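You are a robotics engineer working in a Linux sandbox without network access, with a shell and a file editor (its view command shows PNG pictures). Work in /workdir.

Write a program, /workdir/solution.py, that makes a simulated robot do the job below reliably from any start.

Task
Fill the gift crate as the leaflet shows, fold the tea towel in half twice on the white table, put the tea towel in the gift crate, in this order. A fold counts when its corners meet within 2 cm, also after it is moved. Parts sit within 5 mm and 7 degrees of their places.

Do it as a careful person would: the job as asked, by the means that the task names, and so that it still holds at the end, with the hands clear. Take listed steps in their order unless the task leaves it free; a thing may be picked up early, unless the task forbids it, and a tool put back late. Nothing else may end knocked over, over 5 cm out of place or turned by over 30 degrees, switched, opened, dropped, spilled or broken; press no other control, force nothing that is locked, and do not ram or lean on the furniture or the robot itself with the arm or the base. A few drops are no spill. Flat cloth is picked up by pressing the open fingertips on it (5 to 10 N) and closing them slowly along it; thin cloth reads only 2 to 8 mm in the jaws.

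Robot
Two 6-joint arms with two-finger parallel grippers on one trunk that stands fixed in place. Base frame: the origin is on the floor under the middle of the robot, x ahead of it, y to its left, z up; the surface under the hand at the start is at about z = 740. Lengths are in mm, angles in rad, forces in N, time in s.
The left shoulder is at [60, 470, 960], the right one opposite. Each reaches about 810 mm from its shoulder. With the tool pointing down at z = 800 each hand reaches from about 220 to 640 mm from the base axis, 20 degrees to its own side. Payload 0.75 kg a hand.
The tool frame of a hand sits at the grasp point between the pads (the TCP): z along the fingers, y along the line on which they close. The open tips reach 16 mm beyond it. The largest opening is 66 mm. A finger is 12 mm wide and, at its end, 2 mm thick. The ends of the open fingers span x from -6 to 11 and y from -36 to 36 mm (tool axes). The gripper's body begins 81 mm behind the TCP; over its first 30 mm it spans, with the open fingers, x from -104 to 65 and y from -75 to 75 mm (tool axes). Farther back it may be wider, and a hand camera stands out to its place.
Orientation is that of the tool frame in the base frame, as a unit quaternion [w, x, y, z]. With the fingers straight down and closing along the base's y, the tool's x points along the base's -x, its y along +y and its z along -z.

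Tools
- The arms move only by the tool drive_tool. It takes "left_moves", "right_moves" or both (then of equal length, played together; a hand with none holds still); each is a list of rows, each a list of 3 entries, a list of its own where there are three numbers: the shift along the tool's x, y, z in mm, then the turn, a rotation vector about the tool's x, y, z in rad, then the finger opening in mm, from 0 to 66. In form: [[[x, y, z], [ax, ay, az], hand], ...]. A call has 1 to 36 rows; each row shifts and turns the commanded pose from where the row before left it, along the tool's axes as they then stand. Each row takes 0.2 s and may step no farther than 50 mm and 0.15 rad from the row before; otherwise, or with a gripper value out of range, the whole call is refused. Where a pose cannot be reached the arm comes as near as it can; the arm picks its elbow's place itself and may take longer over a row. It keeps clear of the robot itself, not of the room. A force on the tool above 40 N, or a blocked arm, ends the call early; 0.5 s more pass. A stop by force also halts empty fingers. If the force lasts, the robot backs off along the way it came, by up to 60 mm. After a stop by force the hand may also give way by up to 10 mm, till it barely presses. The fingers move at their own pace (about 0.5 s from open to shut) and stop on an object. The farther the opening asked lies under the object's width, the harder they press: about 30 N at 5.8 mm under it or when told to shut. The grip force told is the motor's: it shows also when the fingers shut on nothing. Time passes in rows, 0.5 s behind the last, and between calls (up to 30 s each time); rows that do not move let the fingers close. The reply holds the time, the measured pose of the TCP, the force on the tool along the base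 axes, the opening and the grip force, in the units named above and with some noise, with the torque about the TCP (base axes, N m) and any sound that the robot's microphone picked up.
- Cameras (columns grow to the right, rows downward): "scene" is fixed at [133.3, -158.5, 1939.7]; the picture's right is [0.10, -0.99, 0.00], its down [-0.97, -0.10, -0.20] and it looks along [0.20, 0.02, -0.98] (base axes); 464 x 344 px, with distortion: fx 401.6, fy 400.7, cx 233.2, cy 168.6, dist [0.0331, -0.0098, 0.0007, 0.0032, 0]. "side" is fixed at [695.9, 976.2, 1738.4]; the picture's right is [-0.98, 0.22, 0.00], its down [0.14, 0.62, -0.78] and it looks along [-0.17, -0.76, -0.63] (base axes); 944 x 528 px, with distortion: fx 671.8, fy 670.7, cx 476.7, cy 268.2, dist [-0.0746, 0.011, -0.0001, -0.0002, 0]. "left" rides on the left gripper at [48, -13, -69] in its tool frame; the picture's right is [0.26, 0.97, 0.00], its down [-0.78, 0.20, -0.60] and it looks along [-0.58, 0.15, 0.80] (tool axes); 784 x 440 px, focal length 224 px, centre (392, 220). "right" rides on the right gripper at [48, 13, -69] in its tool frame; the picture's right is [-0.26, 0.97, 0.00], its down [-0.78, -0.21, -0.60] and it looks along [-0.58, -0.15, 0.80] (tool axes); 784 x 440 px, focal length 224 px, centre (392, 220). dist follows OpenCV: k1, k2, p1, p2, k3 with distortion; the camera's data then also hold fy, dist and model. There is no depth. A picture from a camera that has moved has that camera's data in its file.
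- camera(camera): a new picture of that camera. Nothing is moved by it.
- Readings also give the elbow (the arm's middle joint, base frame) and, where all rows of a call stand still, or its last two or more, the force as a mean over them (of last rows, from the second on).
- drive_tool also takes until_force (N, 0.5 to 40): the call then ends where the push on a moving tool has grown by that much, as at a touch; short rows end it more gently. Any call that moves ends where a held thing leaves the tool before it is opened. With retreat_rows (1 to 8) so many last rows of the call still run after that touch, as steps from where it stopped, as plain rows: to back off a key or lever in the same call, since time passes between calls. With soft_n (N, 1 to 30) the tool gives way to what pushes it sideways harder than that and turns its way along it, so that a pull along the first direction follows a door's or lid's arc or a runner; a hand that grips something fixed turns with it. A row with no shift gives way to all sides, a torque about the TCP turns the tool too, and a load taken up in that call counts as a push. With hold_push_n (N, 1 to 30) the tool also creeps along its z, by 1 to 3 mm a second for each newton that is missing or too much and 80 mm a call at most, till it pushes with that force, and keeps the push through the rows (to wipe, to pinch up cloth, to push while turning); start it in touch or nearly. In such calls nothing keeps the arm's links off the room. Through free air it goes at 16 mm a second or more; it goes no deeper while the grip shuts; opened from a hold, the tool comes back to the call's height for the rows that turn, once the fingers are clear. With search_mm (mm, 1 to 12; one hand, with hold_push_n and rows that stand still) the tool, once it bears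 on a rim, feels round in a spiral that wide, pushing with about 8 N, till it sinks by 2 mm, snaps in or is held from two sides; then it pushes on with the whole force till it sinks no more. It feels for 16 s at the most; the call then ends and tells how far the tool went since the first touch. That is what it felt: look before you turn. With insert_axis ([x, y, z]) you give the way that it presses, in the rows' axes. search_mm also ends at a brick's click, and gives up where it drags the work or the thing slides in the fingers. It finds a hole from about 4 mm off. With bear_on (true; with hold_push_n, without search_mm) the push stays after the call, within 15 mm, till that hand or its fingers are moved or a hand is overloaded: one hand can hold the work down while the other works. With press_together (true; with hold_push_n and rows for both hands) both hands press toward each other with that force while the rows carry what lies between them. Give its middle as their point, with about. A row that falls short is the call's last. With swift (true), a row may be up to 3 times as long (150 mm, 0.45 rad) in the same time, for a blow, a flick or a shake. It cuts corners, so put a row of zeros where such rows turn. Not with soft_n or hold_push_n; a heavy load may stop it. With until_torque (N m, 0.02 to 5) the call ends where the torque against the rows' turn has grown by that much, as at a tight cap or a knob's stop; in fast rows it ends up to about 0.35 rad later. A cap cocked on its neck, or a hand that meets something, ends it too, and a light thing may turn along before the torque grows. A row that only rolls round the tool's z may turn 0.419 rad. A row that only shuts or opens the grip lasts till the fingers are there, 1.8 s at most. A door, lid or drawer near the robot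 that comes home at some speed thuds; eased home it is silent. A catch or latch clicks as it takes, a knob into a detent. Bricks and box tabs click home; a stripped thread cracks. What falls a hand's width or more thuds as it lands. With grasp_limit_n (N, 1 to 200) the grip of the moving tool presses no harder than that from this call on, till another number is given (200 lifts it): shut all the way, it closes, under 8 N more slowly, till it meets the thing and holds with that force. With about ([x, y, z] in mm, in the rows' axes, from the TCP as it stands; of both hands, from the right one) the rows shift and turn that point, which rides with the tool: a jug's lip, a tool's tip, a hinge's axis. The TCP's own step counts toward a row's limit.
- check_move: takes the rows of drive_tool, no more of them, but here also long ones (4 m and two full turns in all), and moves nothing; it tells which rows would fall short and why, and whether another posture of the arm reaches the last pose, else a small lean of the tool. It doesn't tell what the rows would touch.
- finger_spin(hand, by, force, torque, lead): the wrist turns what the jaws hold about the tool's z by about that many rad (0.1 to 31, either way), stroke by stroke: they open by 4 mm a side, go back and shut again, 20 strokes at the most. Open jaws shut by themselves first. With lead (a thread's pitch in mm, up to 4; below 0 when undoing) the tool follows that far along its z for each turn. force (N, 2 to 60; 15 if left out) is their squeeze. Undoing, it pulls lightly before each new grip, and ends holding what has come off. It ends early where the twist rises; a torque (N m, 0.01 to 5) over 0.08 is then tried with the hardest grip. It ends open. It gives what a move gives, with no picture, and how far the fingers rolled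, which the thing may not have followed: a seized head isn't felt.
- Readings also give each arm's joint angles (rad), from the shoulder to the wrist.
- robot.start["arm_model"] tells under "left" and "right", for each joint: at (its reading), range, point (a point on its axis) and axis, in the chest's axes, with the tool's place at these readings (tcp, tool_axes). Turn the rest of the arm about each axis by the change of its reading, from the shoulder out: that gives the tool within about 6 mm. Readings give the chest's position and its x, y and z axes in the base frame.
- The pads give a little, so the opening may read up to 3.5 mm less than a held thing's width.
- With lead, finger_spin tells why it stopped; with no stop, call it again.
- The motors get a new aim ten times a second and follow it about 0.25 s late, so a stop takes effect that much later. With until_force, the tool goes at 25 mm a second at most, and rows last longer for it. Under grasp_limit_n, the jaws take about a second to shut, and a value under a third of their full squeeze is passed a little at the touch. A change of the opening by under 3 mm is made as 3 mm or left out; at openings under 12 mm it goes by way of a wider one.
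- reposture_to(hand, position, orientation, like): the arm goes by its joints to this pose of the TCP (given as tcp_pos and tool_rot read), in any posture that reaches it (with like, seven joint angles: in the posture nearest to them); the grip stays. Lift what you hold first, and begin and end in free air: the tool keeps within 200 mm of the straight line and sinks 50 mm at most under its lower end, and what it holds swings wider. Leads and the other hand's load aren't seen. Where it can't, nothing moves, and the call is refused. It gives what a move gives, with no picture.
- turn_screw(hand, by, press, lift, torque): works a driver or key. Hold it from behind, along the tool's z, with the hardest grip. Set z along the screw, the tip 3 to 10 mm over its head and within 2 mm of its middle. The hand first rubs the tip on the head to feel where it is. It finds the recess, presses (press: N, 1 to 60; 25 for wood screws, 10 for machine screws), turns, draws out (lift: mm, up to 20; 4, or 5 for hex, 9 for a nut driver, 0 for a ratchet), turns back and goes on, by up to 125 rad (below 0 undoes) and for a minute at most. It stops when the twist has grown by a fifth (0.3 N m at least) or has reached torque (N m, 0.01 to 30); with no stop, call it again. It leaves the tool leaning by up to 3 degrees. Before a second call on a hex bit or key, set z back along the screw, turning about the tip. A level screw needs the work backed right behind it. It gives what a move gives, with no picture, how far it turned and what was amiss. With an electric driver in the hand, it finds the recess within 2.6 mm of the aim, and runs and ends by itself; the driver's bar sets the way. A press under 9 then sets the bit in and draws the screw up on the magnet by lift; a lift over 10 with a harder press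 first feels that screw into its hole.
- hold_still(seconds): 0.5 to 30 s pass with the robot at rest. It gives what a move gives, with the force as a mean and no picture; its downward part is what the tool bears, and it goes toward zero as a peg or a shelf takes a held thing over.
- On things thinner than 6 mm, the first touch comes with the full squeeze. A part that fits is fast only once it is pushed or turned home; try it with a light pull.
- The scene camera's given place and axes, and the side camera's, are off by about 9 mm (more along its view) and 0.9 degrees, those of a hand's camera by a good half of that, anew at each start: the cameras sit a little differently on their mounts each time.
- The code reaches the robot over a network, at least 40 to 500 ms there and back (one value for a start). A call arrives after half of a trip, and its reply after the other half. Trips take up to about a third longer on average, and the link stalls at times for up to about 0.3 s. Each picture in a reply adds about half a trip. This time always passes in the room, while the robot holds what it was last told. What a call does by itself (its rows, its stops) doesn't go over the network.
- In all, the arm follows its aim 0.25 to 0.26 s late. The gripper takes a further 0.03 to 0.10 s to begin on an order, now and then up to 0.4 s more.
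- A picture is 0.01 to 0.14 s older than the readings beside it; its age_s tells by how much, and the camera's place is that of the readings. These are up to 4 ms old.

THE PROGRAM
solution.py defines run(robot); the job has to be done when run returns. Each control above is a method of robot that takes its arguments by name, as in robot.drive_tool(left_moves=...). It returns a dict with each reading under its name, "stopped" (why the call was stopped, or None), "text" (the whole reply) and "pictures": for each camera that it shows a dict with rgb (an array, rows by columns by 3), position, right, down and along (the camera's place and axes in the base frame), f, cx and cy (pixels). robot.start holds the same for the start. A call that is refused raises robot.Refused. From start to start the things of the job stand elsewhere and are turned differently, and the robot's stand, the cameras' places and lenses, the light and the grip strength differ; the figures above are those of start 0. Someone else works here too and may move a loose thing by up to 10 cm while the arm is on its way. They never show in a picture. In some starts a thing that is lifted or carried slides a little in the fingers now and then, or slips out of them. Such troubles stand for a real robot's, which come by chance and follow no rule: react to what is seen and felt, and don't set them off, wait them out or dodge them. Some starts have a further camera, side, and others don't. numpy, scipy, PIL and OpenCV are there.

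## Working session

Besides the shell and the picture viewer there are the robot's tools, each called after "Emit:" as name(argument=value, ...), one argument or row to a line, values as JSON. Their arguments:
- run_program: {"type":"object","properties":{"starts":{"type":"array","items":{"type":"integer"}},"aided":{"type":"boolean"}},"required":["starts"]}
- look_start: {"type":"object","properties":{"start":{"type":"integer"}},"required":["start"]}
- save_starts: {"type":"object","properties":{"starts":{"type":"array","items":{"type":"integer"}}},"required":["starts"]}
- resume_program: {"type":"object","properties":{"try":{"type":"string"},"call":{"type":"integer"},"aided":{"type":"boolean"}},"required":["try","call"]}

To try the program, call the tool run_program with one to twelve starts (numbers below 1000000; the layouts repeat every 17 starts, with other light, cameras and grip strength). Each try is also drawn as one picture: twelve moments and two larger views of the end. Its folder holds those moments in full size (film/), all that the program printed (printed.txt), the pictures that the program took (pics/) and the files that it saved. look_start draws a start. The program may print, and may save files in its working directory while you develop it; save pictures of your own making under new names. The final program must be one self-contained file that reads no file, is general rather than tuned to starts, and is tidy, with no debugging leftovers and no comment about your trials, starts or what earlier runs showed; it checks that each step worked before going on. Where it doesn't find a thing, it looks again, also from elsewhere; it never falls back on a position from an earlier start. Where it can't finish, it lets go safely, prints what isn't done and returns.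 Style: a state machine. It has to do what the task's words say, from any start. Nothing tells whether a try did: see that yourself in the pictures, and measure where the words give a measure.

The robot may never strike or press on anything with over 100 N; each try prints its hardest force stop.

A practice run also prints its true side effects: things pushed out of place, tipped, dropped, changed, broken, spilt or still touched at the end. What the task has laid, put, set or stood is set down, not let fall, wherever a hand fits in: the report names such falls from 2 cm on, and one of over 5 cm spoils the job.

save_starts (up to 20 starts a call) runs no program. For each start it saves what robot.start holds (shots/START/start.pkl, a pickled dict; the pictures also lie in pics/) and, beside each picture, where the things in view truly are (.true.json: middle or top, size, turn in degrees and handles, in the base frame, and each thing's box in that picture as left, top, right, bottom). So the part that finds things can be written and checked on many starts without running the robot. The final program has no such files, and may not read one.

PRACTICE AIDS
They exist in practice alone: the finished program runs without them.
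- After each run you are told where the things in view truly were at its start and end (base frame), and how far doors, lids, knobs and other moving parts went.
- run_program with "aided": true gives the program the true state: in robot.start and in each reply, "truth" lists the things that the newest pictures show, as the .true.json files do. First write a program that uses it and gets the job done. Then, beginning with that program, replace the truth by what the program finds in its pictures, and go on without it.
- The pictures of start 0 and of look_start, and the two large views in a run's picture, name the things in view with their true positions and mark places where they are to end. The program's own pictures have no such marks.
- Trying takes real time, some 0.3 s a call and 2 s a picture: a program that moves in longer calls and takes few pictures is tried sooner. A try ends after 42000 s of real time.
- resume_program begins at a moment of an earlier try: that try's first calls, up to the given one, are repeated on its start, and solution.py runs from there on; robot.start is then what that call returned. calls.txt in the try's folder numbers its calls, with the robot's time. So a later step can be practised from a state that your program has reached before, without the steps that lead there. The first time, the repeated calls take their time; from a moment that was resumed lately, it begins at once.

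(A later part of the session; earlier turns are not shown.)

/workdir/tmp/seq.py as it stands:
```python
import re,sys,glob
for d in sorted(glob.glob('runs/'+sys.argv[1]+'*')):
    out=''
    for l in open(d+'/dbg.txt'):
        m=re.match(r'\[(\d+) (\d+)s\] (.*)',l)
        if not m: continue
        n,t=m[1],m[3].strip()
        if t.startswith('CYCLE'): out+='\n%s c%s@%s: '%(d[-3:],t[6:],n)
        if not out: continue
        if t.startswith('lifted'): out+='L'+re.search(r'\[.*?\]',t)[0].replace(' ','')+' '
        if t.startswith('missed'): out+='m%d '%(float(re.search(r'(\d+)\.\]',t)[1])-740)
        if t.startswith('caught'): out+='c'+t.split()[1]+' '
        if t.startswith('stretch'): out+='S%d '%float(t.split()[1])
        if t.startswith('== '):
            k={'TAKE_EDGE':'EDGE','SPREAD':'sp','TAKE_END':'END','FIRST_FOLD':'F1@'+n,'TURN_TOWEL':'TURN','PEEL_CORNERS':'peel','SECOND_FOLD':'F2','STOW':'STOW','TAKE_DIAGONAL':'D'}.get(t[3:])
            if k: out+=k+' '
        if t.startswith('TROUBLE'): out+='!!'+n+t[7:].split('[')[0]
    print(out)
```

Emit:
run_program(
  starts=[433,435,437,438,439,440,441,442,444,445,447,449],
  aided=true,
)

```text
start 433: the program ran to its end; ended at 1146 s after 650 calls; force stops 0; side effects: none; picture: runs/065_start433/film.png
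truly, at the start (base frame, mm): gift crate middle [439.0, -323.0, 760.0], turned -102.0 degrees; crate divider middle [429.0, 268.0, 767.0], turned -168.0 degrees; rhubarb sauce jar middle [585.0, -69.0, 768.0], turned -98.0 degrees; chia jam jar middle [735.0, -275.0, 768.0], turned -9.0 degrees; maple syrup jar middle [658.0, -400.0, 768.0], turned -178.0 degrees; chutney jar middle [446.0, -74.0, 768.0], turned 105.0 degrees; jam spoon middle [613.0, 380.0, 804.0], turned -100.0 degrees; syrup dipper middle [603.0, 325.0, 800.0], turned -100.0 degrees; tea towel middle [423.0, 112.0, 761.0], its own corners [[527.0, 140.0, 741.0], [464.0, 181.0, 741.0], [304.0, 34.0, 741.0], [395.0, 124.0, 776.0]], 19% lying open; white table top [530.0, 0.0, 740.0], turned 90.0 degrees; gift crate top [410.0, -317.0, 746.0], turned 78.0 degrees; slotted block middle [429.0, 268.0, 749.0], turned -78.0 degrees; gift crate leaflet middle [734.0, 36.0, 873.0], turned -90.0 degrees; spoon holder middle [608.0, 352.0, 760.0], turned -100.0 degrees
truly, at the end (base frame, mm): gift crate middle [439.0, -392.0, 760.0], turned -102.0 degrees; crate divider middle [505.0, -407.0, 767.0], turned 78.0 degrees; rhubarb sauce jar middle [549.0, -344.0, 774.0], turned -159.0 degrees; chia jam jar middle [540.0, -399.0, 774.0], turned 99.0 degrees; maple syrup jar middle [529.0, -452.0, 774.0], turned -130.0 degrees; chutney jar middle [517.0, -508.0, 774.0], turned 3.0 degrees; jam spoon middle [546.0, -305.0, 798.0], turned -102.0 degrees; syrup dipper middle [573.0, -309.0, 795.0], turned 17.0 degrees; tea towel middle [412.0, -386.0, 752.0], its own corners [[495.0, -294.0, 754.0], [495.0, -303.0, 747.0], [496.0, -308.0, 750.0], [498.0, -294.0, 751.0]], 25% lying open; white table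 top [530.0, 0.0, 740.0], turned 90.0 degrees; gift crate top [410.0, -386.0, 746.0], turned 78.0 degrees
truly, parts that move: door lever turns from 0 (shut) to 40 (open) degrees: -0 at the start, -0 to -0 on the way, -0 at the end
began 03:26:12
The crate is filled, and the folded towel lies in it.
ended 04:18:02 real 3110 cpu 48 sim 1146.0

start 435: the program ran to its end; ended at 2186 s after 1784 calls; force stops 0; side effects: none; picture: runs/065_start435/film.png
truly, at the start (base frame, mm): gift crate middle [416.0, -375.0, 760.0], turned 85.0 degrees; crate divider middle [442.0, 295.0, 767.0], turned -146.0 degrees; rhubarb sauce jar middle [467.0, -155.0, 768.0], turned -81.0 degrees; chia jam jar middle [671.0, -229.0, 768.0], turned 155.0 degrees; maple syrup jar middle [675.0, -331.0, 768.0], turned 62.0 degrees; chutney jar middle [493.0, -22.0, 768.0], turned -121.0 degrees; jam spoon middle [612.0, 395.0, 804.0], turned -112.0 degrees; syrup dipper middle [591.0, 343.0, 800.0], turned -112.0 degrees; tea towel middle [434.0, 98.0, 760.0], its own corners [[554.0, 112.0, 741.0], [461.0, 144.0, 741.0], [309.0, 22.0, 741.0], [399.0, 148.0, 776.0]], 20% lying open; white table top [530.0, 0.0, 740.0], turned 90.0 degrees; gift crate top [446.0, -378.0, 746.0], turned -95.0 degrees; slotted block middle [442.0, 295.0, 749.0], turned -56.0 degrees; gift crate leaflet middle [731.0, 70.0, 873.0], turned -86.0 degrees
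truly, at the end (base frame, mm): gift crate middle [421.0, -370.0, 760.0], turned 85.0 degrees; crate divider middle [353.0, -363.0, 767.0], turned -95.0 degrees; rhubarb sauce jar middle [456.0, -377.0, 769.0], turned 61.0 degrees; chia jam jar middle [319.0, -373.0, 774.0], turned 119.0 degrees; maple syrup jar middle [325.0, -319.0, 774.0], turned 12.0 degrees; chutney jar middle [332.0, -266.0, 774.0], turned 157.0 degrees; jam spoon middle [324.0, -471.0, 798.0], turned -96.0 degrees; syrup dipper middle [295.0, -467.0, 795.0], turned -22.0 degrees; tea towel middle [432.0, -387.0, 765.0], its own corners [[501.0, -329.0, 747.0], [495.0, -323.0, 750.0], [493.0, -320.0, 752.0], [497.0, -326.0, 747.0]], 20% lying open; white table top [530.0, 0.0, 740.0], turned 90.0 degrees; gift crate top [451.0, -373.0, 746.0], turned -95.0 degrees
truly, parts that move: light switch rocker turns from -7 (shut) to 7 (open) degrees: 7 at the start, 7 to 7 on the way, 7 at the end; door lever turns from 0 (shut) to 40 (open) degrees: -0 at the start, -0 to -0 on the way, -0 at the end
began 03:25:48
Stopped, because in step CHECK_STOWED the corners do not meet. Not done: the towel is not folded and in the crate.
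ended 05:06:40 real 6051 cpu 122 sim 2185.9

start 437: the program ran to its end; ended at 1917 s after 1196 calls; force stops 0; side effects: none; picture: runs/065_start437/film.png
truly, at the start (base frame, mm): gift crate middle [420.0, -261.0, 760.0], turned 86.0 degrees; crate divider middle [370.0, 301.0, 767.0], turned 155.0 degrees; rhubarb sauce jar middle [669.0, -303.0, 768.0], turned -103.0 degrees; chia jam jar middle [493.0, -14.0, 768.0], turned 96.0 degrees; maple syrup jar middle [608.0, -375.0, 768.0], turned -175.0 degrees; chutney jar middle [667.0, -202.0, 768.0], turned -43.0 degrees; jam spoon middle [547.0, 313.0, 804.0], turned -110.0 degrees; syrup dipper middle [528.0, 260.0, 800.0], turned -110.0 degrees; tea towel middle [434.0, 88.0, 760.0], its own corners [[555.0, 75.0, 741.0], [473.0, 128.0, 741.0], [287.0, 64.0, 741.0], [419.0, 140.0, 773.0]], 19% lying open; white table top [530.0, 0.0, 740.0], turned 90.0 degrees; gift crate top [450.0, -263.0, 746.0], turned -94.0 degrees; slotted block middle [370.0, 301.0, 749.0], turned -115.0 degrees; spoon holder middle [538.0, 286.0, 760.0], turned -110.0 degrees; gift crate leaflet middle [707.0, 86.0, 873.0], turned -92.0 degrees
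truly, at the end (base frame, mm): gift crate middle [421.0, -376.0, 760.0], turned 87.0 degrees; crate divider middle [353.0, -373.0, 767.0], turned -93.0 degrees; rhubarb sauce jar middle [319.0, -439.0, 774.0], turned 44.0 degrees; chia jam jar middle [322.0, -384.0, 774.0], turned 19.0 degrees; maple syrup jar middle [325.0, -329.0, 774.0], turned 138.0 degrees; chutney jar middle [325.0, -273.0, 774.0], turned -90.0 degrees; jam spoon middle [328.0, -482.0, 798.0], turned 87.0 degrees; syrup dipper middle [298.0, -477.0, 795.0], turned 137.0 degrees; tea towel middle [449.0, -374.0, 752.0], its own corners [[516.0, -268.0, 747.0], [528.0, -291.0, 756.0], [526.0, -283.0, 747.0], [513.0, -271.0, 756.0]], 25% lying open; white table top [530.0, 0.0, 740.0], turned 90.0 degrees; gift crate top [451.0, -377.0, 746.0], turned -93.0 degrees
truly, parts that move: door lever turns from 0 (shut) to 40 (open) degrees: -0 at the start, -0 to -0 on the way, -0 at the end
began 03:25:49
Stopped, because in step CHECK_STOWED the corners do not meet. Not done: the towel is not folded and in the crate.
ended 05:15:06 real 6557 cpu 74 sim 1917.0

start 438: the program ran to its end; ended at 1562 s after 1018 calls; force stops 0; side effects: none; picture: runs/065_start438/film.png
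truly, at the start (base frame, mm): gift crate middle [393.0, -295.0, 760.0], turned -89.0 degrees; crate divider middle [424.0, 367.0, 767.0], turned -159.0 degrees; rhubarb sauce jar middle [538.0, -62.0, 768.0], turned 179.0 degrees; chia jam jar middle [479.0, 17.0, 768.0], turned 3.0 degrees; maple syrup jar middle [713.0, -369.0, 768.0], turned 68.0 degrees; chutney jar middle [739.0, -213.0, 768.0], turned 16.0 degrees; jam spoon middle [600.0, 311.0, 804.0], turned -106.0 degrees; syrup dipper middle [585.0, 257.0, 800.0], turned -106.0 degrees; tea towel middle [423.0, 82.0, 760.0], its own corners [[538.0, 86.0, 741.0], [462.0, 132.0, 741.0], [279.0, 41.0, 741.0], [401.0, 100.0, 778.0]], 19% lying open; white table top [530.0, 0.0, 740.0], turned 90.0 degrees; gift crate top [363.0, -295.0, 746.0], turned 91.0 degrees
truly, at the end (base frame, mm): gift crate middle [395.0, -291.0, 760.0], turned -88.0 degrees; crate divider middle [463.0, -288.0, 767.0], turned -88.0 degrees; rhubarb sauce jar middle [490.0, -221.0, 774.0], turned 136.0 degrees; chia jam jar middle [493.0, -275.0, 774.0], turned 4.0 degrees; maple syrup jar middle [496.0, -331.0, 774.0], turned 175.0 degrees; chutney jar middle [496.0, -387.0, 774.0], turned 121.0 degrees; jam spoon middle [479.0, -181.0, 798.0], turned -89.0 degrees; syrup dipper middle [507.0, -181.0, 794.0], turned 31.0 degrees; tea towel middle [439.0, 36.0, 745.0], its own corners [[493.0, 150.0, 744.0], [492.0, 140.0, 749.0], [493.0, 137.0, 758.0], [493.0, 144.0, 742.0]], 26% lying open; white table top [530.0, 0.0, 740.0], turned 90.0 degrees; gift crate top [364.0, -292.0, 746.0], turned 92.0 degrees; slotted block middle [424.0, 367.0, 749.0], turned -69.0 degrees
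truly, parts that move: door lever turns from 0 (shut) to 40 (open) degrees: -0 at the start, -0 to -0 on the way, -0 at the end; light switch rocker turns from -7 (shut) to 7 (open) degrees: 7 at the start, 7 to 7 on the way, 7 at the end
began 03:25:48
Stopped, because in step CHECK_SECOND the corners do not meet. Not done: the towel is not folded and in the crate.
ended 04:51:49 real 5161 cpu 63 sim 1562.2

start 439: the program ran to its end; ended at 1780 s after 1201 calls; force stops 0; side effects: tea towel is still touched; picture: runs/065_start439/film.png
truly, at the start (base frame, mm): gift crate middle [438.0, -345.0, 760.0], turned -91.0 degrees; crate divider middle [473.0, 301.0, 767.0], turned -146.0 degrees; rhubarb sauce jar middle [656.0, -224.0, 768.0], turned -133.0 degrees; chia jam jar middle [421.0, -142.0, 768.0], turned -42.0 degrees; maple syrup jar middle [650.0, -388.0, 768.0], turned 104.0 degrees; chutney jar middle [541.0, -85.0, 768.0], turned -63.0 degrees; jam spoon middle [626.0, 259.0, 804.0], turned -87.0 degrees; syrup dipper middle [629.0, 203.0, 800.0], turned -87.0 degrees; tea towel middle [447.0, 62.0, 762.0], its own corners [[550.0, 89.0, 741.0], [457.0, 101.0, 741.0], [351.0, -19.0, 741.0], [388.0, 101.0, 753.0]], 18% lying open; white table top [580.0, -50.0, 740.0], turned 90.0 degrees; gift crate top [408.0, -344.0, 746.0], turned 89.0 degrees; slotted block middle [473.0, 301.0, 749.0], turned -56.0 degrees; spoon holder middle [627.0, 231.0, 760.0], turned -87.0 degrees
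truly, at the end (base frame, mm): gift crate middle [439.0, -344.0, 760.0], turned -91.0 degrees; crate divider middle [507.0, -346.0, 767.0], turned 89.0 degrees; rhubarb sauce jar middle [538.0, -278.0, 774.0], turned -150.0 degrees; chia jam jar middle [538.0, -332.0, 774.0], turned -12.0 degrees; maple syrup jar middle [540.0, -389.0, 774.0], turned 58.0 degrees; chutney jar middle [535.0, -443.0, 774.0], turned -66.0 degrees; jam spoon middle [528.0, -239.0, 798.0], turned -92.0 degrees; syrup dipper middle [556.0, -238.0, 794.0], turned 162.0 degrees; tea towel middle [251.0, 712.0, 741.0], its own corners [[262.0, 676.0, 990.0], [188.0, 634.0, 766.0], [182.0, 794.0, 519.0], [298.0, 637.0, 584.0]], 19% lying open; white table top [580.0, -50.0, 740.0], turned 90.0 degrees; gift crate top [409.0, -344.0, 746.0], turned 89.0 degrees
truly, parts that move: door lever turns from 0 (shut) to 40 (open) degrees: -0 at the start, -0 to -0 on the way, -0 at the end; light switch rocker turns from -7 (shut) to 7 (open) degrees: 7 at the start, 7 to 7 on the way, 7 at the end
began 03:26:12
Stopped, because in step CLAMP_CORNERS the fingers do not hold two flat layers. Not done: the towel is not folded and in the crate.
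ended 05:09:39 real 6207 cpu 69 sim 1780.1

start 440: the program ran to its end; ended at 1762 s after 1162 calls; force stops 0; side effects: none; picture: runs/065_start440/film.png
truly, at the start (base frame, mm): gift crate middle [460.0, -175.0, 760.0], turned 10.0 degrees; crate divider middle [419.0, 278.0, 767.0], turned -169.0 degrees; rhubarb sauce jar middle [474.0, -396.0, 768.0], turned 84.0 degrees; chia jam jar middle [583.0, 73.0, 768.0], turned 22.0 degrees; maple syrup jar middle [675.0, -241.0, 768.0], turned 95.0 degrees; chutney jar middle [740.0, -330.0, 768.0], turned 178.0 degrees; jam spoon middle [625.0, 389.0, 804.0], turned -74.0 degrees; syrup dipper middle [640.0, 335.0, 800.0], turned -74.0 degrees; tea towel middle [382.0, 110.0, 760.0], its own corners [[491.0, 130.0, 741.0], [413.0, 170.0, 741.0], [249.0, 55.0, 743.0], [339.0, 148.0, 767.0]], 20% lying open; white table top [530.0, 0.0, 740.0], turned 90.0 degrees; gift crate top [465.0, -205.0, 746.0], turned -170.0 degrees; slotted block middle [419.0, 278.0, 749.0], turned -79.0 degrees
truly, at the end (base frame, mm): gift crate middle [459.0, -384.0, 760.0], turned 10.0 degrees; crate divider middle [446.0, -317.0, 767.0], turned 10.0 degrees; rhubarb sauce jar middle [377.0, -297.0, 774.0], turned 164.0 degrees; chia jam jar middle [428.0, -289.0, 774.0], turned 3.0 degrees; maple syrup jar middle [486.0, -282.0, 774.0], turned -174.0 degrees; chutney jar middle [535.0, -272.0, 774.0], turned 145.0 degrees; jam spoon middle [338.0, -317.0, 798.0], turned -170.0 degrees; syrup dipper middle [332.0, -288.0, 794.0], turned 161.0 degrees; tea towel middle [441.0, -30.0, 745.0], its own corners [[334.0, 27.0, 749.0], [331.0, 22.0, 746.0], [329.0, 21.0, 741.0], [338.0, 25.0,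 758.0]], 26% lying open; white table top [530.0, 0.0, 740.0], turned 90.0 degrees; gift crate top [464.0, -414.0, 746.0], turned -170.0 degrees
truly, parts that move: door lever turns from 0 (shut) to 40 (open) degrees: -0 at the start, -0 to -0 on the way, -0 at the end; light switch rocker turns from -7 (shut) to 7 (open) degrees: 7 at the start, 7 to 7 on the way, 7 at the end
began 03:25:49
Stopped, because in step CHECK_SECOND the corners do not meet. Not done: the towel is not folded and in the crate.
ended 05:04:09 real 5900 cpu 74 sim 1761.5

start 441: the program ran to its end; ended at 1993 s after 1196 calls; force stops 0; side effects: none; picture: runs/065_start441/film.png
truly, at the start (base frame, mm): gift crate middle [399.0, -280.0, 760.0], turned -91.0 degrees; crate divider middle [413.0, 238.0, 767.0], turned 169.0 degrees; rhubarb sauce jar middle [678.0, -324.0, 768.0], turned -147.0 degrees; chia jam jar middle [488.0, -91.0, 768.0], turned -76.0 degrees; maple syrup jar middle [634.0, -453.0, 768.0], turned 78.0 degrees; chutney jar middle [558.0, 30.0, 768.0], turned -152.0 degrees; jam spoon middle [597.0, 303.0, 804.0], turned -107.0 degrees; syrup dipper middle [580.0, 249.0, 800.0], turned -107.0 degrees; tea towel middle [389.0, 57.0, 763.0], its own corners [[494.0, 74.0, 741.0], [394.0, 99.0, 741.0], [276.0, -8.0, 741.0], [339.0, 91.0, 774.0]], 17% lying open; white table top [530.0, -50.0, 740.0], turned 90.0 degrees; gift crate top [368.0, -280.0, 746.0], turned 89.0 degrees; gift crate leaflet middle [725.0, -52.0, 873.0], turned -88.0 degrees
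truly, at the end (base frame, mm): gift crate middle [399.0, -392.0, 760.0], turned -91.0 degrees; crate divider middle [467.0, -393.0, 767.0], turned 89.0 degrees; rhubarb sauce jar middle [499.0, -324.0, 774.0], turned -169.0 degrees; chia jam jar middle [499.0, -379.0, 774.0], turned -78.0 degrees; maple syrup jar middle [501.0, -434.0, 774.0], turned 32.0 degrees; chutney jar middle [498.0, -489.0, 774.0], turned 178.0 degrees; jam spoon middle [343.0, -41.0, 744.0], turned -49.0 degrees; syrup dipper middle [514.0, -285.0, 795.0], turned 30.0 degrees; tea towel middle [430.0, -11.0, 745.0], its own corners [[493.0, 97.0, 744.0], [507.0, 77.0, 746.0], [504.0, 81.0, 741.0], [493.0, 98.0, 751.0]], 27% lying open; white table top [530.0, -50.0, 740.0], turned 90.0 degrees; gift crate top [369.0, -391.0, 746.0], turned 89.0 degrees
truly, parts that move: door lever turns from 0 (shut) to 40 (open) degrees: -0 at the start, -0 to -0 on the way, -0 at the end; light switch rocker turns from -7 (shut) to 7 (open) degrees: 7 at the start, 7 to 7 on the way, 7 at the end
began 03:26:10
Stopped, because in step CHECK_SECOND the corners do not meet. Not done: the towel is not folded and in the crate.
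ended 05:18:42 real 6752 cpu 82 sim 1993.0

start 442: the program ran to its end; ended at 1608 s after 1019 calls; force stops 0; side effects: none; picture: runs/065_start442/film.png
truly, at the start (base frame, mm): gift crate middle [435.0, -477.0, 760.0], turned 89.0 degrees; crate divider middle [405.0, 265.0, 767.0], turned -156.0 degrees; rhubarb sauce jar middle [480.0, -222.0, 768.0], turned 139.0 degrees; chia jam jar middle [489.0, -75.0, 768.0], turned 174.0 degrees; maple syrup jar middle [676.0, -356.0, 768.0], turned -68.0 degrees; chutney jar middle [568.0, -186.0, 768.0], turned 53.0 degrees; jam spoon middle [516.0, 164.0, 804.0], turned -68.0 degrees; syrup dipper middle [537.0, 112.0, 800.0], turned -68.0 degrees; tea towel middle [377.0, 31.0, 761.0], its own corners [[489.0, 39.0, 741.0], [388.0, 41.0, 741.0], [265.0, -34.0, 741.0], [336.0, 56.0, 791.0]], 18% lying open; white table top [530.0, -100.0, 740.0], turned 90.0 degrees; gift crate top [465.0, -477.0, 746.0], turned -91.0 degrees; spoon holder middle [527.0, 138.0, 760.0], turned -68.0 degrees; slotted block middle [405.0, 265.0, 749.0], turned -66.0 degrees; gift crate leaflet middle [739.0, -25.0, 873.0], turned -90.0 degrees
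truly, at the end (base frame, mm): gift crate middle [433.0, -482.0, 760.0], turned 90.0 degrees; crate divider middle [365.0, -483.0, 767.0], turned 90.0 degrees; rhubarb sauce jar middle [334.0, -549.0, 774.0], turned 110.0 degrees; chia jam jar middle [334.0, -495.0, 774.0], turned -5.0 degrees; maple syrup jar middle [332.0, -441.0, 774.0], turned 143.0 degrees; chutney jar middle [336.0, -386.0, 774.0], turned -21.0 degrees; jam spoon middle [346.0, -590.0, 798.0], turned 89.0 degrees; syrup dipper middle [317.0, -590.0, 795.0], turned -122.0 degrees; tea towel middle [392.0, -103.0, 757.0], its own corners [[248.0, -101.0, 755.0], [359.0, -89.0, 755.0], [488.0, -78.0, 741.0], [355.0, -72.0, 741.0]], 18% lying open; white table top [530.0, -100.0, 740.0], turned 90.0 degrees; gift crate top [464.0, -482.0, 746.0], turned -90.0 degrees
truly, parts that move: door lever turns from 0 (shut) to 40 (open) degrees: -0 at the start, -0 to -0 on the way, -0 at the end; light switch rocker turns from -7 (shut) to 7 (open) degrees: 7 at the start, 7 to 7 on the way, 7 at the end
began 03:26:12
Stopped, because in step TAKE_EDGE the fingers do not catch it. Not done: the towel is not folded and in the crate.
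ended 04:55:09 real 5337 cpu 66 sim 1608.0

start 444: the program ran to its end; ended at 1253 s after 779 calls; force stops 0; side effects: none; picture: runs/065_start444/film.png
truly, at the start (base frame, mm): gift crate middle [435.0, -332.0, 760.0], turned -92.0 degrees; crate divider middle [410.0, 299.0, 767.0], turned 166.0 degrees; rhubarb sauce jar middle [612.0, -161.0, 768.0], turned -90.0 degrees; chia jam jar middle [381.0, -137.0, 768.0], turned 86.0 degrees; maple syrup jar middle [727.0, -328.0, 768.0], turned -139.0 degrees; chutney jar middle [628.0, -305.0, 768.0], turned 34.0 degrees; jam spoon middle [595.0, 250.0, 804.0], turned -78.0 degrees; syrup dipper middle [607.0, 195.0, 800.0], turned -78.0 degrees; tea towel middle [454.0, 45.0, 759.0], its own corners [[575.0, 42.0, 741.0], [488.0, 91.0, 741.0], [310.0, -2.0, 742.0], [419.0, 27.0, 758.0]], 20% lying open; white table top [580.0, -50.0, 740.0], turned 90.0 degrees; gift crate top [405.0, -331.0, 746.0], turned 88.0 degrees; slotted block middle [410.0, 299.0, 749.0], turned -104.0 degrees; spoon holder middle [601.0, 223.0, 760.0], turned -78.0 degrees; gift crate leaflet middle [770.0, 111.0, 873.0], turned -90.0 degrees
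truly, at the end (base frame, mm): gift crate middle [435.0, -332.0, 760.0], turned -92.0 degrees; crate divider middle [503.0, -333.0, 767.0], turned 88.0 degrees; rhubarb sauce jar middle [536.0, -268.0, 774.0], turned -123.0 degrees; chia jam jar middle [535.0, -321.0, 774.0], turned 118.0 degrees; maple syrup jar middle [532.0, -377.0, 774.0], turned -97.0 degrees; chutney jar middle [531.0, -432.0, 774.0], turned 64.0 degrees; jam spoon middle [524.0, -227.0, 798.0], turned -92.0 degrees; syrup dipper middle [554.0, -227.0, 794.0], turned 75.0 degrees; tea towel middle [395.0, -337.0, 752.0], its own corners [[454.0, -231.0, 755.0], [457.0, -234.0, 750.0], [453.0, -230.0, 748.0], [453.0, -233.0, 763.0]], 25% lying open; white table top [580.0, -50.0, 740.0], turned 90.0 degrees; gift crate top [405.0, -331.0, 746.0], turned 88.0 degrees
truly, parts that move: light switch rocker turns from -7 (shut) to 7 (open) degrees: 7 at the start, 7 to 7 on the way, 7 at the end
began 03:26:12
The crate is filled, and the folded towel lies in it.
ended 04:32:52 real 4000 cpu 58 sim 1252.8

start 445: the program ran to its end; ended at 1840 s after 1180 calls; force stops 0; side effects: none; picture: runs/065_start445/film.png
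truly, at the start (base frame, mm): gift crate middle [482.0, -356.0, 760.0], turned -179.0 degrees; crate divider middle [405.0, 380.0, 767.0], turned -158.0 degrees; rhubarb sauce jar middle [506.0, -117.0, 768.0], turned 51.0 degrees; chia jam jar middle [358.0, -37.0, 768.0], turned -5.0 degrees; maple syrup jar middle [689.0, -253.0, 768.0], turned -65.0 degrees; chutney jar middle [554.0, 69.0, 768.0], turned 144.0 degrees; jam spoon middle [693.0, 426.0, 804.0], turned -64.0 degrees; syrup dipper middle [717.0, 376.0, 800.0], turned -64.0 degrees; tea towel middle [418.0, 170.0, 759.0], its own corners [[531.0, 177.0, 741.0], [452.0, 222.0, 741.0], [290.0, 106.0, 741.0], [380.0, 194.0, 776.0]], 19% lying open; white table top [580.0, 50.0, 740.0], turned 90.0 degrees; gift crate top [482.0, -325.0, 746.0], turned 1.0 degrees; slotted block middle [405.0, 380.0, 749.0], turned -68.0 degrees
truly, at the end (base frame, mm): gift crate middle [486.0, -358.0, 760.0], turned -180.0 degrees; crate divider middle [487.0, -427.0, 767.0], turned 1.0 degrees; rhubarb sauce jar middle [552.0, -455.0, 774.0], turned 99.0 degrees; chia jam jar middle [501.0, -460.0, 774.0], turned -109.0 degrees; maple syrup jar middle [445.0, -459.0, 774.0], turned -20.0 degrees; chutney jar middle [389.0, -460.0, 774.0], turned 171.0 degrees; jam spoon middle [597.0, -444.0, 798.0], turned -179.0 degrees; syrup dipper middle [594.0, -475.0, 795.0], turned -117.0 degrees; tea towel middle [483.0, -325.0, 753.0], its own corners [[388.0, -259.0, 757.0], [388.0, -260.0, 754.0], [381.0, -251.0, 756.0], [384.0, -262.0, 756.0]], 25% lying open; white table top [580.0, 50.0, 740.0], turned 90.0 degrees; gift crate top [486.0, -328.0, 746.0], turned 0.0 degrees; slotted block middle [405.0, 381.0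, 749.0], turned -68.0 degrees
truly, parts that move: door lever turns from 0 (shut) to 40 (open) degrees: -0 at the start, -0 to -0 on the way, -0 at the end; light switch rocker turns from -7 (shut) to 7 (open) degrees: 7 at the start, 7 to 7 on the way, 7 at the end
began 03:25:48
Stopped, because in step CHECK_STOWED the corners do not meet. Not done: the towel is not folded and in the crate.
ended 05:02:56 real 5829 cpu 74 sim 1840.0

start 447: the program ran to its end; ended at 1561 s after 1072 calls; force stops 0; side effects: none; picture: runs/065_start447/film.png
truly, at the start (base frame, mm): gift crate middle [410.0, -189.0, 760.0], turned -174.0 degrees; crate divider middle [413.0, 340.0, 767.0], turned 161.0 degrees; rhubarb sauce jar middle [644.0, -204.0, 768.0], turned -77.0 degrees; chia jam jar middle [721.0, -287.0, 768.0], turned 22.0 degrees; maple syrup jar middle [610.0, -401.0, 768.0], turned -83.0 degrees; chutney jar middle [584.0, 21.0, 768.0], turned -155.0 degrees; jam spoon middle [602.0, 280.0, 804.0], turned -116.0 degrees; syrup dipper middle [578.0, 229.0, 800.0], turned -116.0 degrees; tea towel middle [422.0, 99.0, 762.0], its own corners [[524.0, 104.0, 741.0], [450.0, 150.0, 741.0], [302.0, 38.0, 741.0], [391.0, 141.0, 779.0]], 17% lying open; white table top [530.0, 0.0, 740.0], turned 90.0 degrees; gift crate top [407.0, -159.0, 746.0], turned 6.0 degrees; slotted block middle [413.0, 340.0, 749.0], turned -109.0 degrees; spoon holder middle [590.0, 254.0, 760.0], turned -116.0 degrees; gift crate leaflet middle [739.0, 75.0, 873.0], turned -90.0 degrees
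truly, at the end (base frame, mm): gift crate middle [409.0, -385.0, 760.0], turned -174.0 degrees; crate divider middle [417.0, -452.0, 767.0], turned 6.0 degrees; rhubarb sauce jar middle [489.0, -476.0, 774.0], turned 170.0 degrees; chia jam jar middle [431.0, -483.0, 774.0], turned 74.0 degrees; maple syrup jar middle [379.0, -485.0, 774.0], turned -47.0 degrees; chutney jar middle [323.0, -495.0, 774.0], turned -134.0 degrees; jam spoon middle [525.0, -458.0, 798.0], turned -174.0 degrees; syrup dipper middle [529.0, -488.0, 795.0], turned -143.0 degrees; tea towel middle [427.0, -21.0, 746.0], its own corners [[470.0, 94.0, 746.0], [487.0, 81.0, 746.0], [489.0, 78.0, 741.0], [486.0, 79.0, 760.0]], 26% lying open; white table top [530.0, 0.0, 740.0], turned 90.0 degrees; gift crate top [406.0, -354.0, 746.0], turned 6.0 degrees; slotted block middle [413.0, 340.0, 749.0], turned -109.0 degrees
truly, parts that move: door lever turns from 0 (shut) to 40 (open) degrees: -0 at the start, -0 to -0 on the way, -0 at the end
began 03:25:49
Stopped, because in step CHECK_SECOND the corners do not meet. Not done: the towel is not folded and in the crate.
ended 04:51:49 real 5160 cpu 68 sim 1561.2

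start 449: the program ran to its end; ended at 1863 s after 1207 calls; force stops 0; side effects: none; picture: runs/065_start449/film.png
truly, at the start (base frame, mm): gift crate middle [444.0, -220.0, 760.0], turned -6.0 degrees; crate divider middle [461.0, 216.0, 767.0], turned -171.0 degrees; rhubarb sauce jar middle [719.0, -279.0, 768.0], turned 163.0 degrees; chia jam jar middle [432.0, -439.0, 768.0], turned 117.0 degrees; maple syrup jar middle [667.0, -420.0, 768.0], turned 120.0 degrees; chutney jar middle [631.0, -338.0, 768.0], turned -93.0 degrees; jam spoon middle [619.0, 352.0, 804.0], turned -76.0 degrees; syrup dipper middle [633.0, 298.0, 800.0], turned -76.0 degrees; tea towel middle [434.0, 32.0, 760.0], its own corners [[557.0, 34.0, 741.0], [475.0, 75.0, 741.0], [309.0, -28.0, 741.0], [418.0, 63.0, 786.0]], 19% lying open; white table top [580.0, -50.0, 740.0], turned 90.0 degrees; gift crate top [440.0, -250.0, 746.0], turned 174.0 degrees; slotted block middle [461.0, 216.0, 749.0], turned -81.0 degrees
truly, at the end (base frame, mm): gift crate middle [444.0, -431.0, 760.0], turned -6.0 degrees; crate divider middle [449.0, -363.0, 767.0], turned -6.0 degrees; rhubarb sauce jar middle [385.0, -326.0, 774.0], turned -128.0 degrees; chia jam jar middle [442.0, -332.0, 774.0], turned 66.0 degrees; maple syrup jar middle [496.0, -337.0, 774.0], turned 156.0 degrees; chutney jar middle [550.0, -341.0, 774.0], turned -67.0 degrees; jam spoon middle [344.0, -334.0, 798.0], turned 174.0 degrees; syrup dipper middle [348.0, -305.0, 794.0], turned 142.0 degrees; tea towel middle [456.0, -464.0, 754.0], its own corners [[365.0, -389.0, 751.0], [378.0, -394.0, 749.0], [382.0, -388.0, 750.0], [367.0, -393.0, 755.0]], 22% lying open; white table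 top [580.0, -50.0, 740.0], turned 90.0 degrees; gift crate top [441.0, -461.0, 746.0], turned 174.0 degrees
truly, parts that move: door lever turns from 0 (shut) to 40 (open) degrees: -0 at the start, -0 to -0 on the way, -0 at the end
began 03:26:09
The crate is filled, and the folded towel lies in it.
ended 05:10:35 real 6267 cpu 76 sim 1862.7
```

```bash
cd /workdir; python tmp/seq.py 065_ 2>&1 | head -80
```

```text
433 c1@317: L[2.9] D m232 c1.7 S459 EDGE L[2.1] S265 sp END L[2.1,2.1] sp F1@402 L[7.6,2.7] sp D c1.7 S459 EDGE L[0.0] L[2.1] S239 sp END L[2.3,2.1] sp F1@517 TURN peel L[5.0] L[4.2] F2 L[3.1] STOW 

435 c1@1007: L[2.6] D c0.0 m237 c1.6 S454 EDGE L[2.3] S255 sp END L[2.1,2.1] sp F1@1099 TURN peel L[3.1] L[4.9] F2 L[4.7] STOW !!1230 CHECK_STOWED the corners do not meet 
435 c2@1237: L[1.8] D m141 m140 m141 m140 m141 m140 m141 !!1271 TAKE_DIAGONAL the fingers do not catch it 
435 c3@1278: L[1.8] D c1.8 S372 D c1.8 S457 EDGE L[0.0] L[1.6] S211 D m276 c1.3 S385 D m178 c1.8 S450 EDGE L[2.3] S232 sp END L[2.1,2.1] sp F1@1458 TURN peel L[2.6] !!1514 CLAMP_CORNERS the upper corner is folded back 
435 c4@1522: L[0.0] L[1.8] D m138 m137 m281 c2.6 S374 D m220 c1.8 S461 EDGE L[1.6] S231 sp END L[2.1,2.1] sp F1@1647 TURN peel L[2.6] L[4.2] F2 L[4.2] STOW !!1780 CHECK_STOWED the corners do not meet 

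437 c1@334: L[2.3] D m237 m84 m216 c2.0 S459 EDGE L[2.1] S247 sp END L[2.1,2.0] sp F1@431 TURN peel L[4.3] L[4.5] F2 L[3.6] STOW !!560 CHECK_STOWED the corners do not meet 
437 c2@567: L[1.8] D m320 c1.8 S353 D c1.8 S460 EDGE L[2.1] S236 sp D c1.6 S452 EDGE L[2.2] S257 sp D c1.7 S457 EDGE L[2.0] S249 sp END L[2.0,2.0] sp F1@762 TURN peel L[3.2] L[3.2] F2 L[4.9] STOW !!893 CHECK_STOWED the corners do not meet 
437 c3@900: L[2.2] L[2.3] L[2.9] D c1.7 S388 D c2.2 S453 EDGE L[2.1] S220 D c1.7 S455 EDGE L[2.1] S264 sp END L[2.1,2.1] sp F1@1061 TURN peel L[2.9] L[4.2] F2 L[4.2] STOW !!1192 CHECK_STOWED the corners do not meet 

438 c1@302: L[3.0] D c1.5 S454 EDGE L[2.1] S247 sp END L[2.3,2.3] sp F1@380 TURN peel L[4.4] L[4.2] F2 L[4.0] STOW !!514 CHECK_STOWED again 
438 c2@521: L[2.1] D m320 c3.0 S346 D c1.9 S456 EDGE L[2.1] S183 D c1.9 S458 EDGE L[2.3] S248 sp END L[2.3,2.3] sp F1@664 TURN peel L[4.0] L[4.6] F2 !!766 CHECK_SECOND the corners do not meet 
438 c3@773: L[2.1] D m320 c2.1 S339 D c2.3 S460 EDGE L[2.3] S208 D c1.9 S453 EDGE L[2.5] S238 sp END L[2.3,2.1] sp F1@915 TURN peel L[4.2] L[3.2] F2 !!1014 CHECK_SECOND the corners do not meet 

439 c1@277: L[2.5] D m264 c1.5 S450 EDGE L[2.0] S268 sp END L[2.0,2.2] sp F1@356 TURN peel L[3.0] L[4.0] F2 L[5.0] STOW !!486 CHECK_STOWED again 
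439 c2@493: L[2.0] D m320 m171 c1.5 S357 D c2.0 S460 EDGE L[2.2] S201 D c1.5 S458 EDGE L[2.0] S263 sp END L[2.2,2.0] sp F1@645 TURN peel L[3.0] L[4.0] F2 !!744 CHECK_SECOND the corners do not meet 
439 c3@751: L[5.5] L[1.8] D m194 c1.0 m178 m180 c0.0 m156 c0.0 m161 c1.5 S450 D c2.0 S460 EDGE L[2.5] S214 D c0.0 m190 c0.5 m167 c0.2 m159 c0.0 m175 c0.0 m166 c0.8 m172 c0.0 m184 !!981 TAKE_DIAGONAL the fingers do not catch it 
439 c4@988: L[3.0] D c1.5 S451 D c1.8 S462 EDGE L[2.2] S212 D c0.0 m206 c1.8 S459 EDGE L[2.0] S237 sp END L[2.0,2.0] sp F1@1143 TURN peel L[4.8] !!1197 CLAMP_CORNERS the fingers do not hold two flat layers 

440 c1@319: L[3.1] D c1.6 S426 EDGE L[2.5] S221 D c1.9 S458 EDGE L[2.2] S237 sp END L[2.2,2.2] sp F1@435 TURN peel L[4.7] L[4.0] F2 L[4.0] STOW !!572 CHECK_STOWED again 
440 c2@579: L[2.5] L[1.9] D m225 m152 c1.6 S445 D c1.6 S461 EDGE L[2.5] S238 sp END L[2.5,2.2] sp END L[4.3,2.2] sp END L[2.5,2.2] sp D c1.6 S454 EDGE L[2.2] S255 sp END L[2.2,2.2] sp F1@821 TURN peel L[3.4] L[4.0] F2 !!932 CHECK_SECOND the corners do not meet 
440 c3@939: L[1.9] D m320 m162 c1.9 S345 D c1.9 S459 EDGE L[2.5] S259 sp END L[2.2,2.2] sp F1@1047 TURN peel L[3.1] L[5.0] F2 !!1158 CHECK_SECOND the corners do not meet 

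441 c1@449: L[2.5] D c1.4 S456 EDGE L[1.9] S232 sp END L[1.9,0.8] L[2.2] sp END L[1.9,2.0] sp F1@557 TURN peel L[3.7] L[4.4] F2 L[4.0] STOW !!683 CHECK_STOWED again 
441 c2@690: L[2.5] L[2.8] L[2.9] D m320 c3.5 S216 D m320 c2.0 S285 D m320 c1.7 S462 EDGE L[1.9] S257 sp END L[2.2,2.3] sp F1@844 L[2.2,2.2] sp END L[2.0,2.2] sp F1@902 L[2.3,2.2] sp D m320 m320 m19 m79 c0.0 m205 c0.0 m164 c1.6 S447 EDGE L[1.9] S255 sp END L[2.2,2.2] sp F1@1061 TURN peel L[4.6] peel L[3.4] L[4.4] F2 !!1192 CHECK_SECOND the corners do not meet 

442 c1@275: L[3.9] D c1.8 S456 EDGE L[2.2] S259 sp END L[2.1,2.2] sp F1@350 TURN peel L[4.8] peel L[3.1] !!431 CLAMP_CORNERS the fingers do not hold two flat layers 
442 c2@439: L[2.0] D m271 c7.2 S344 D c1.9 S462 EDGE L[0.0] L[2.2] S215 D c1.5 S463 EDGE L[2.1] S245 sp END L[2.2,2.3] sp F1@590 TURN peel L[2.9] L[4.0] F2 !!698 CHECK_SECOND the corners do not meet 
442 c3@705: L[1.8] D c2.1 S438 D c1.9 S466 EDGE L[2.0] S186 D c0.0 m232 c0.0 m156 c1.8 S446 EDGE L[2.3] S240 sp END L[2.2,2.2] sp F1@871 L[2.8,2.5] sp D c1.6 S458 EDGE L[2.9] S195 D m277 c1.9 S406 EDGE L[0.0] L[0.0] L[0.0] !!1011 TAKE_EDGE the fingers do not catch it 

444 c1@285: L[2.4] D c0.0 m213 c0.0 m149 c1.2 S460 EDGE L[2.0] S271 sp END L[2.4,2.0] sp F1@389 L[2.0,4.2] sp D c1.9 S448 EDGE L[2.2] S255 sp END L[2.4,2.6] sp F1@496 L[2.2,2.9] sp D c1.9 S456 EDGE L[2.6] S232 sp D c1.5 S459 EDGE L[2.2] S270 sp END L[2.4,2.2] sp F1@651 TURN peel L[3.2] L[4.2] F2 L[6.1] STOW 

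445 c1@372: L[3.1] D c2.0 S459 EDGE L[2.0] S260 sp END L[2.0,2.3] sp F1@450 TURN peel L[4.7] L[4.3] F2 L[3.1] STOW !!588 CHECK_STOWED the corners do not meet 
445 c2@595: L[2.0] D m320 c2.0 S352 D c1.6 S462 EDGE L[2.0] S256 sp END L[2.0,2.0] sp F1@697 TURN peel L[4.3] L[3.5] F2 L[3.5] STOW !!836 CHECK_STOWED the corners do not meet 
445 c3@843: L[0.0] L[0.0] L[2.0] D m320 c2.0 S394 D c1.6 S456 EDGE L[2.3] S217 D c0.0 m180 m180 m162 c1.6 S457 EDGE L[2.0] S258 sp END L[2.0,2.0] sp F1@1035 TURN peel L[3.9] L[4.7] F2 L[5.9] STOW !!1176 CHECK_STOWED the corners do not meet 

447 c1@317: L[2.3] D c1.7 S454 EDGE L[2.4] S242 sp END L[2.2,2.0] sp F1@393 L[2.2,2.0] sp END L[2.2,2.2] sp F1@451 TURN peel L[3.0] peel L[3.1] L[4.7] F2 L[5.2] STOW !!622 CHECK_STOWED again 
447 c2@629: L[2.0] D m320 c1.3 S337 D m191 m166 m174 m163 m172 m176 m177 !!730 TAKE_DIAGONAL the fingers do not catch it 
447 c3@737: L[4.3] D c1.8 S391 D c0.0 m187 m190 c1.4 S460 EDGE L[2.3] S232 sp END L[1.9,2.0] sp F1@856 L[2.4,2.2] sp END L[2.3,1.9] sp F1@914 L[2.5,2.0] sp END L[2.2,2.2] sp F1@973 TURN peel L[2.8] L[4.2] F2 !!1068 CHECK_SECOND the corners do not meet 

449 c1@319: L[2.7] D c2.0 S455 EDGE L[2.0] S239 sp END L[2.1,2.2] sp F1@397 L[2.2,3.1] sp D c1.5 S452 EDGE L[2.5] S240 sp END L[2.0,2.1] sp F1@503 L[0.0,2.0] L[2.7] sp D m320 c2.2 S320 D m320 c1.8 S349 D c1.5 S464 EDGE L[2.1] S240 sp END L[2.0,2.0] sp F1@665 TURN peel L[2.7] L[4.3] F2 L[3.1] STOW !!804 CHECK_STOWED the corners do not meet 
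449 c2@811: L[2.0] D m320 c0.0 m134 c0.0 m174 c0.0 m186 c0.6 m159 m199 m156 !!904 TAKE_DIAGONAL the fingers do not catch it 
449 c3@911: L[3.6] D m320 c0.0 m181 c1.4 S343 D c0.0 m173 c2.0 S459 EDGE L[1.8] S242 sp END L[2.2,2.1] sp F1@1040 TURN peel L[2.9] L[3.1] F2 L[2.9] STOW 
```

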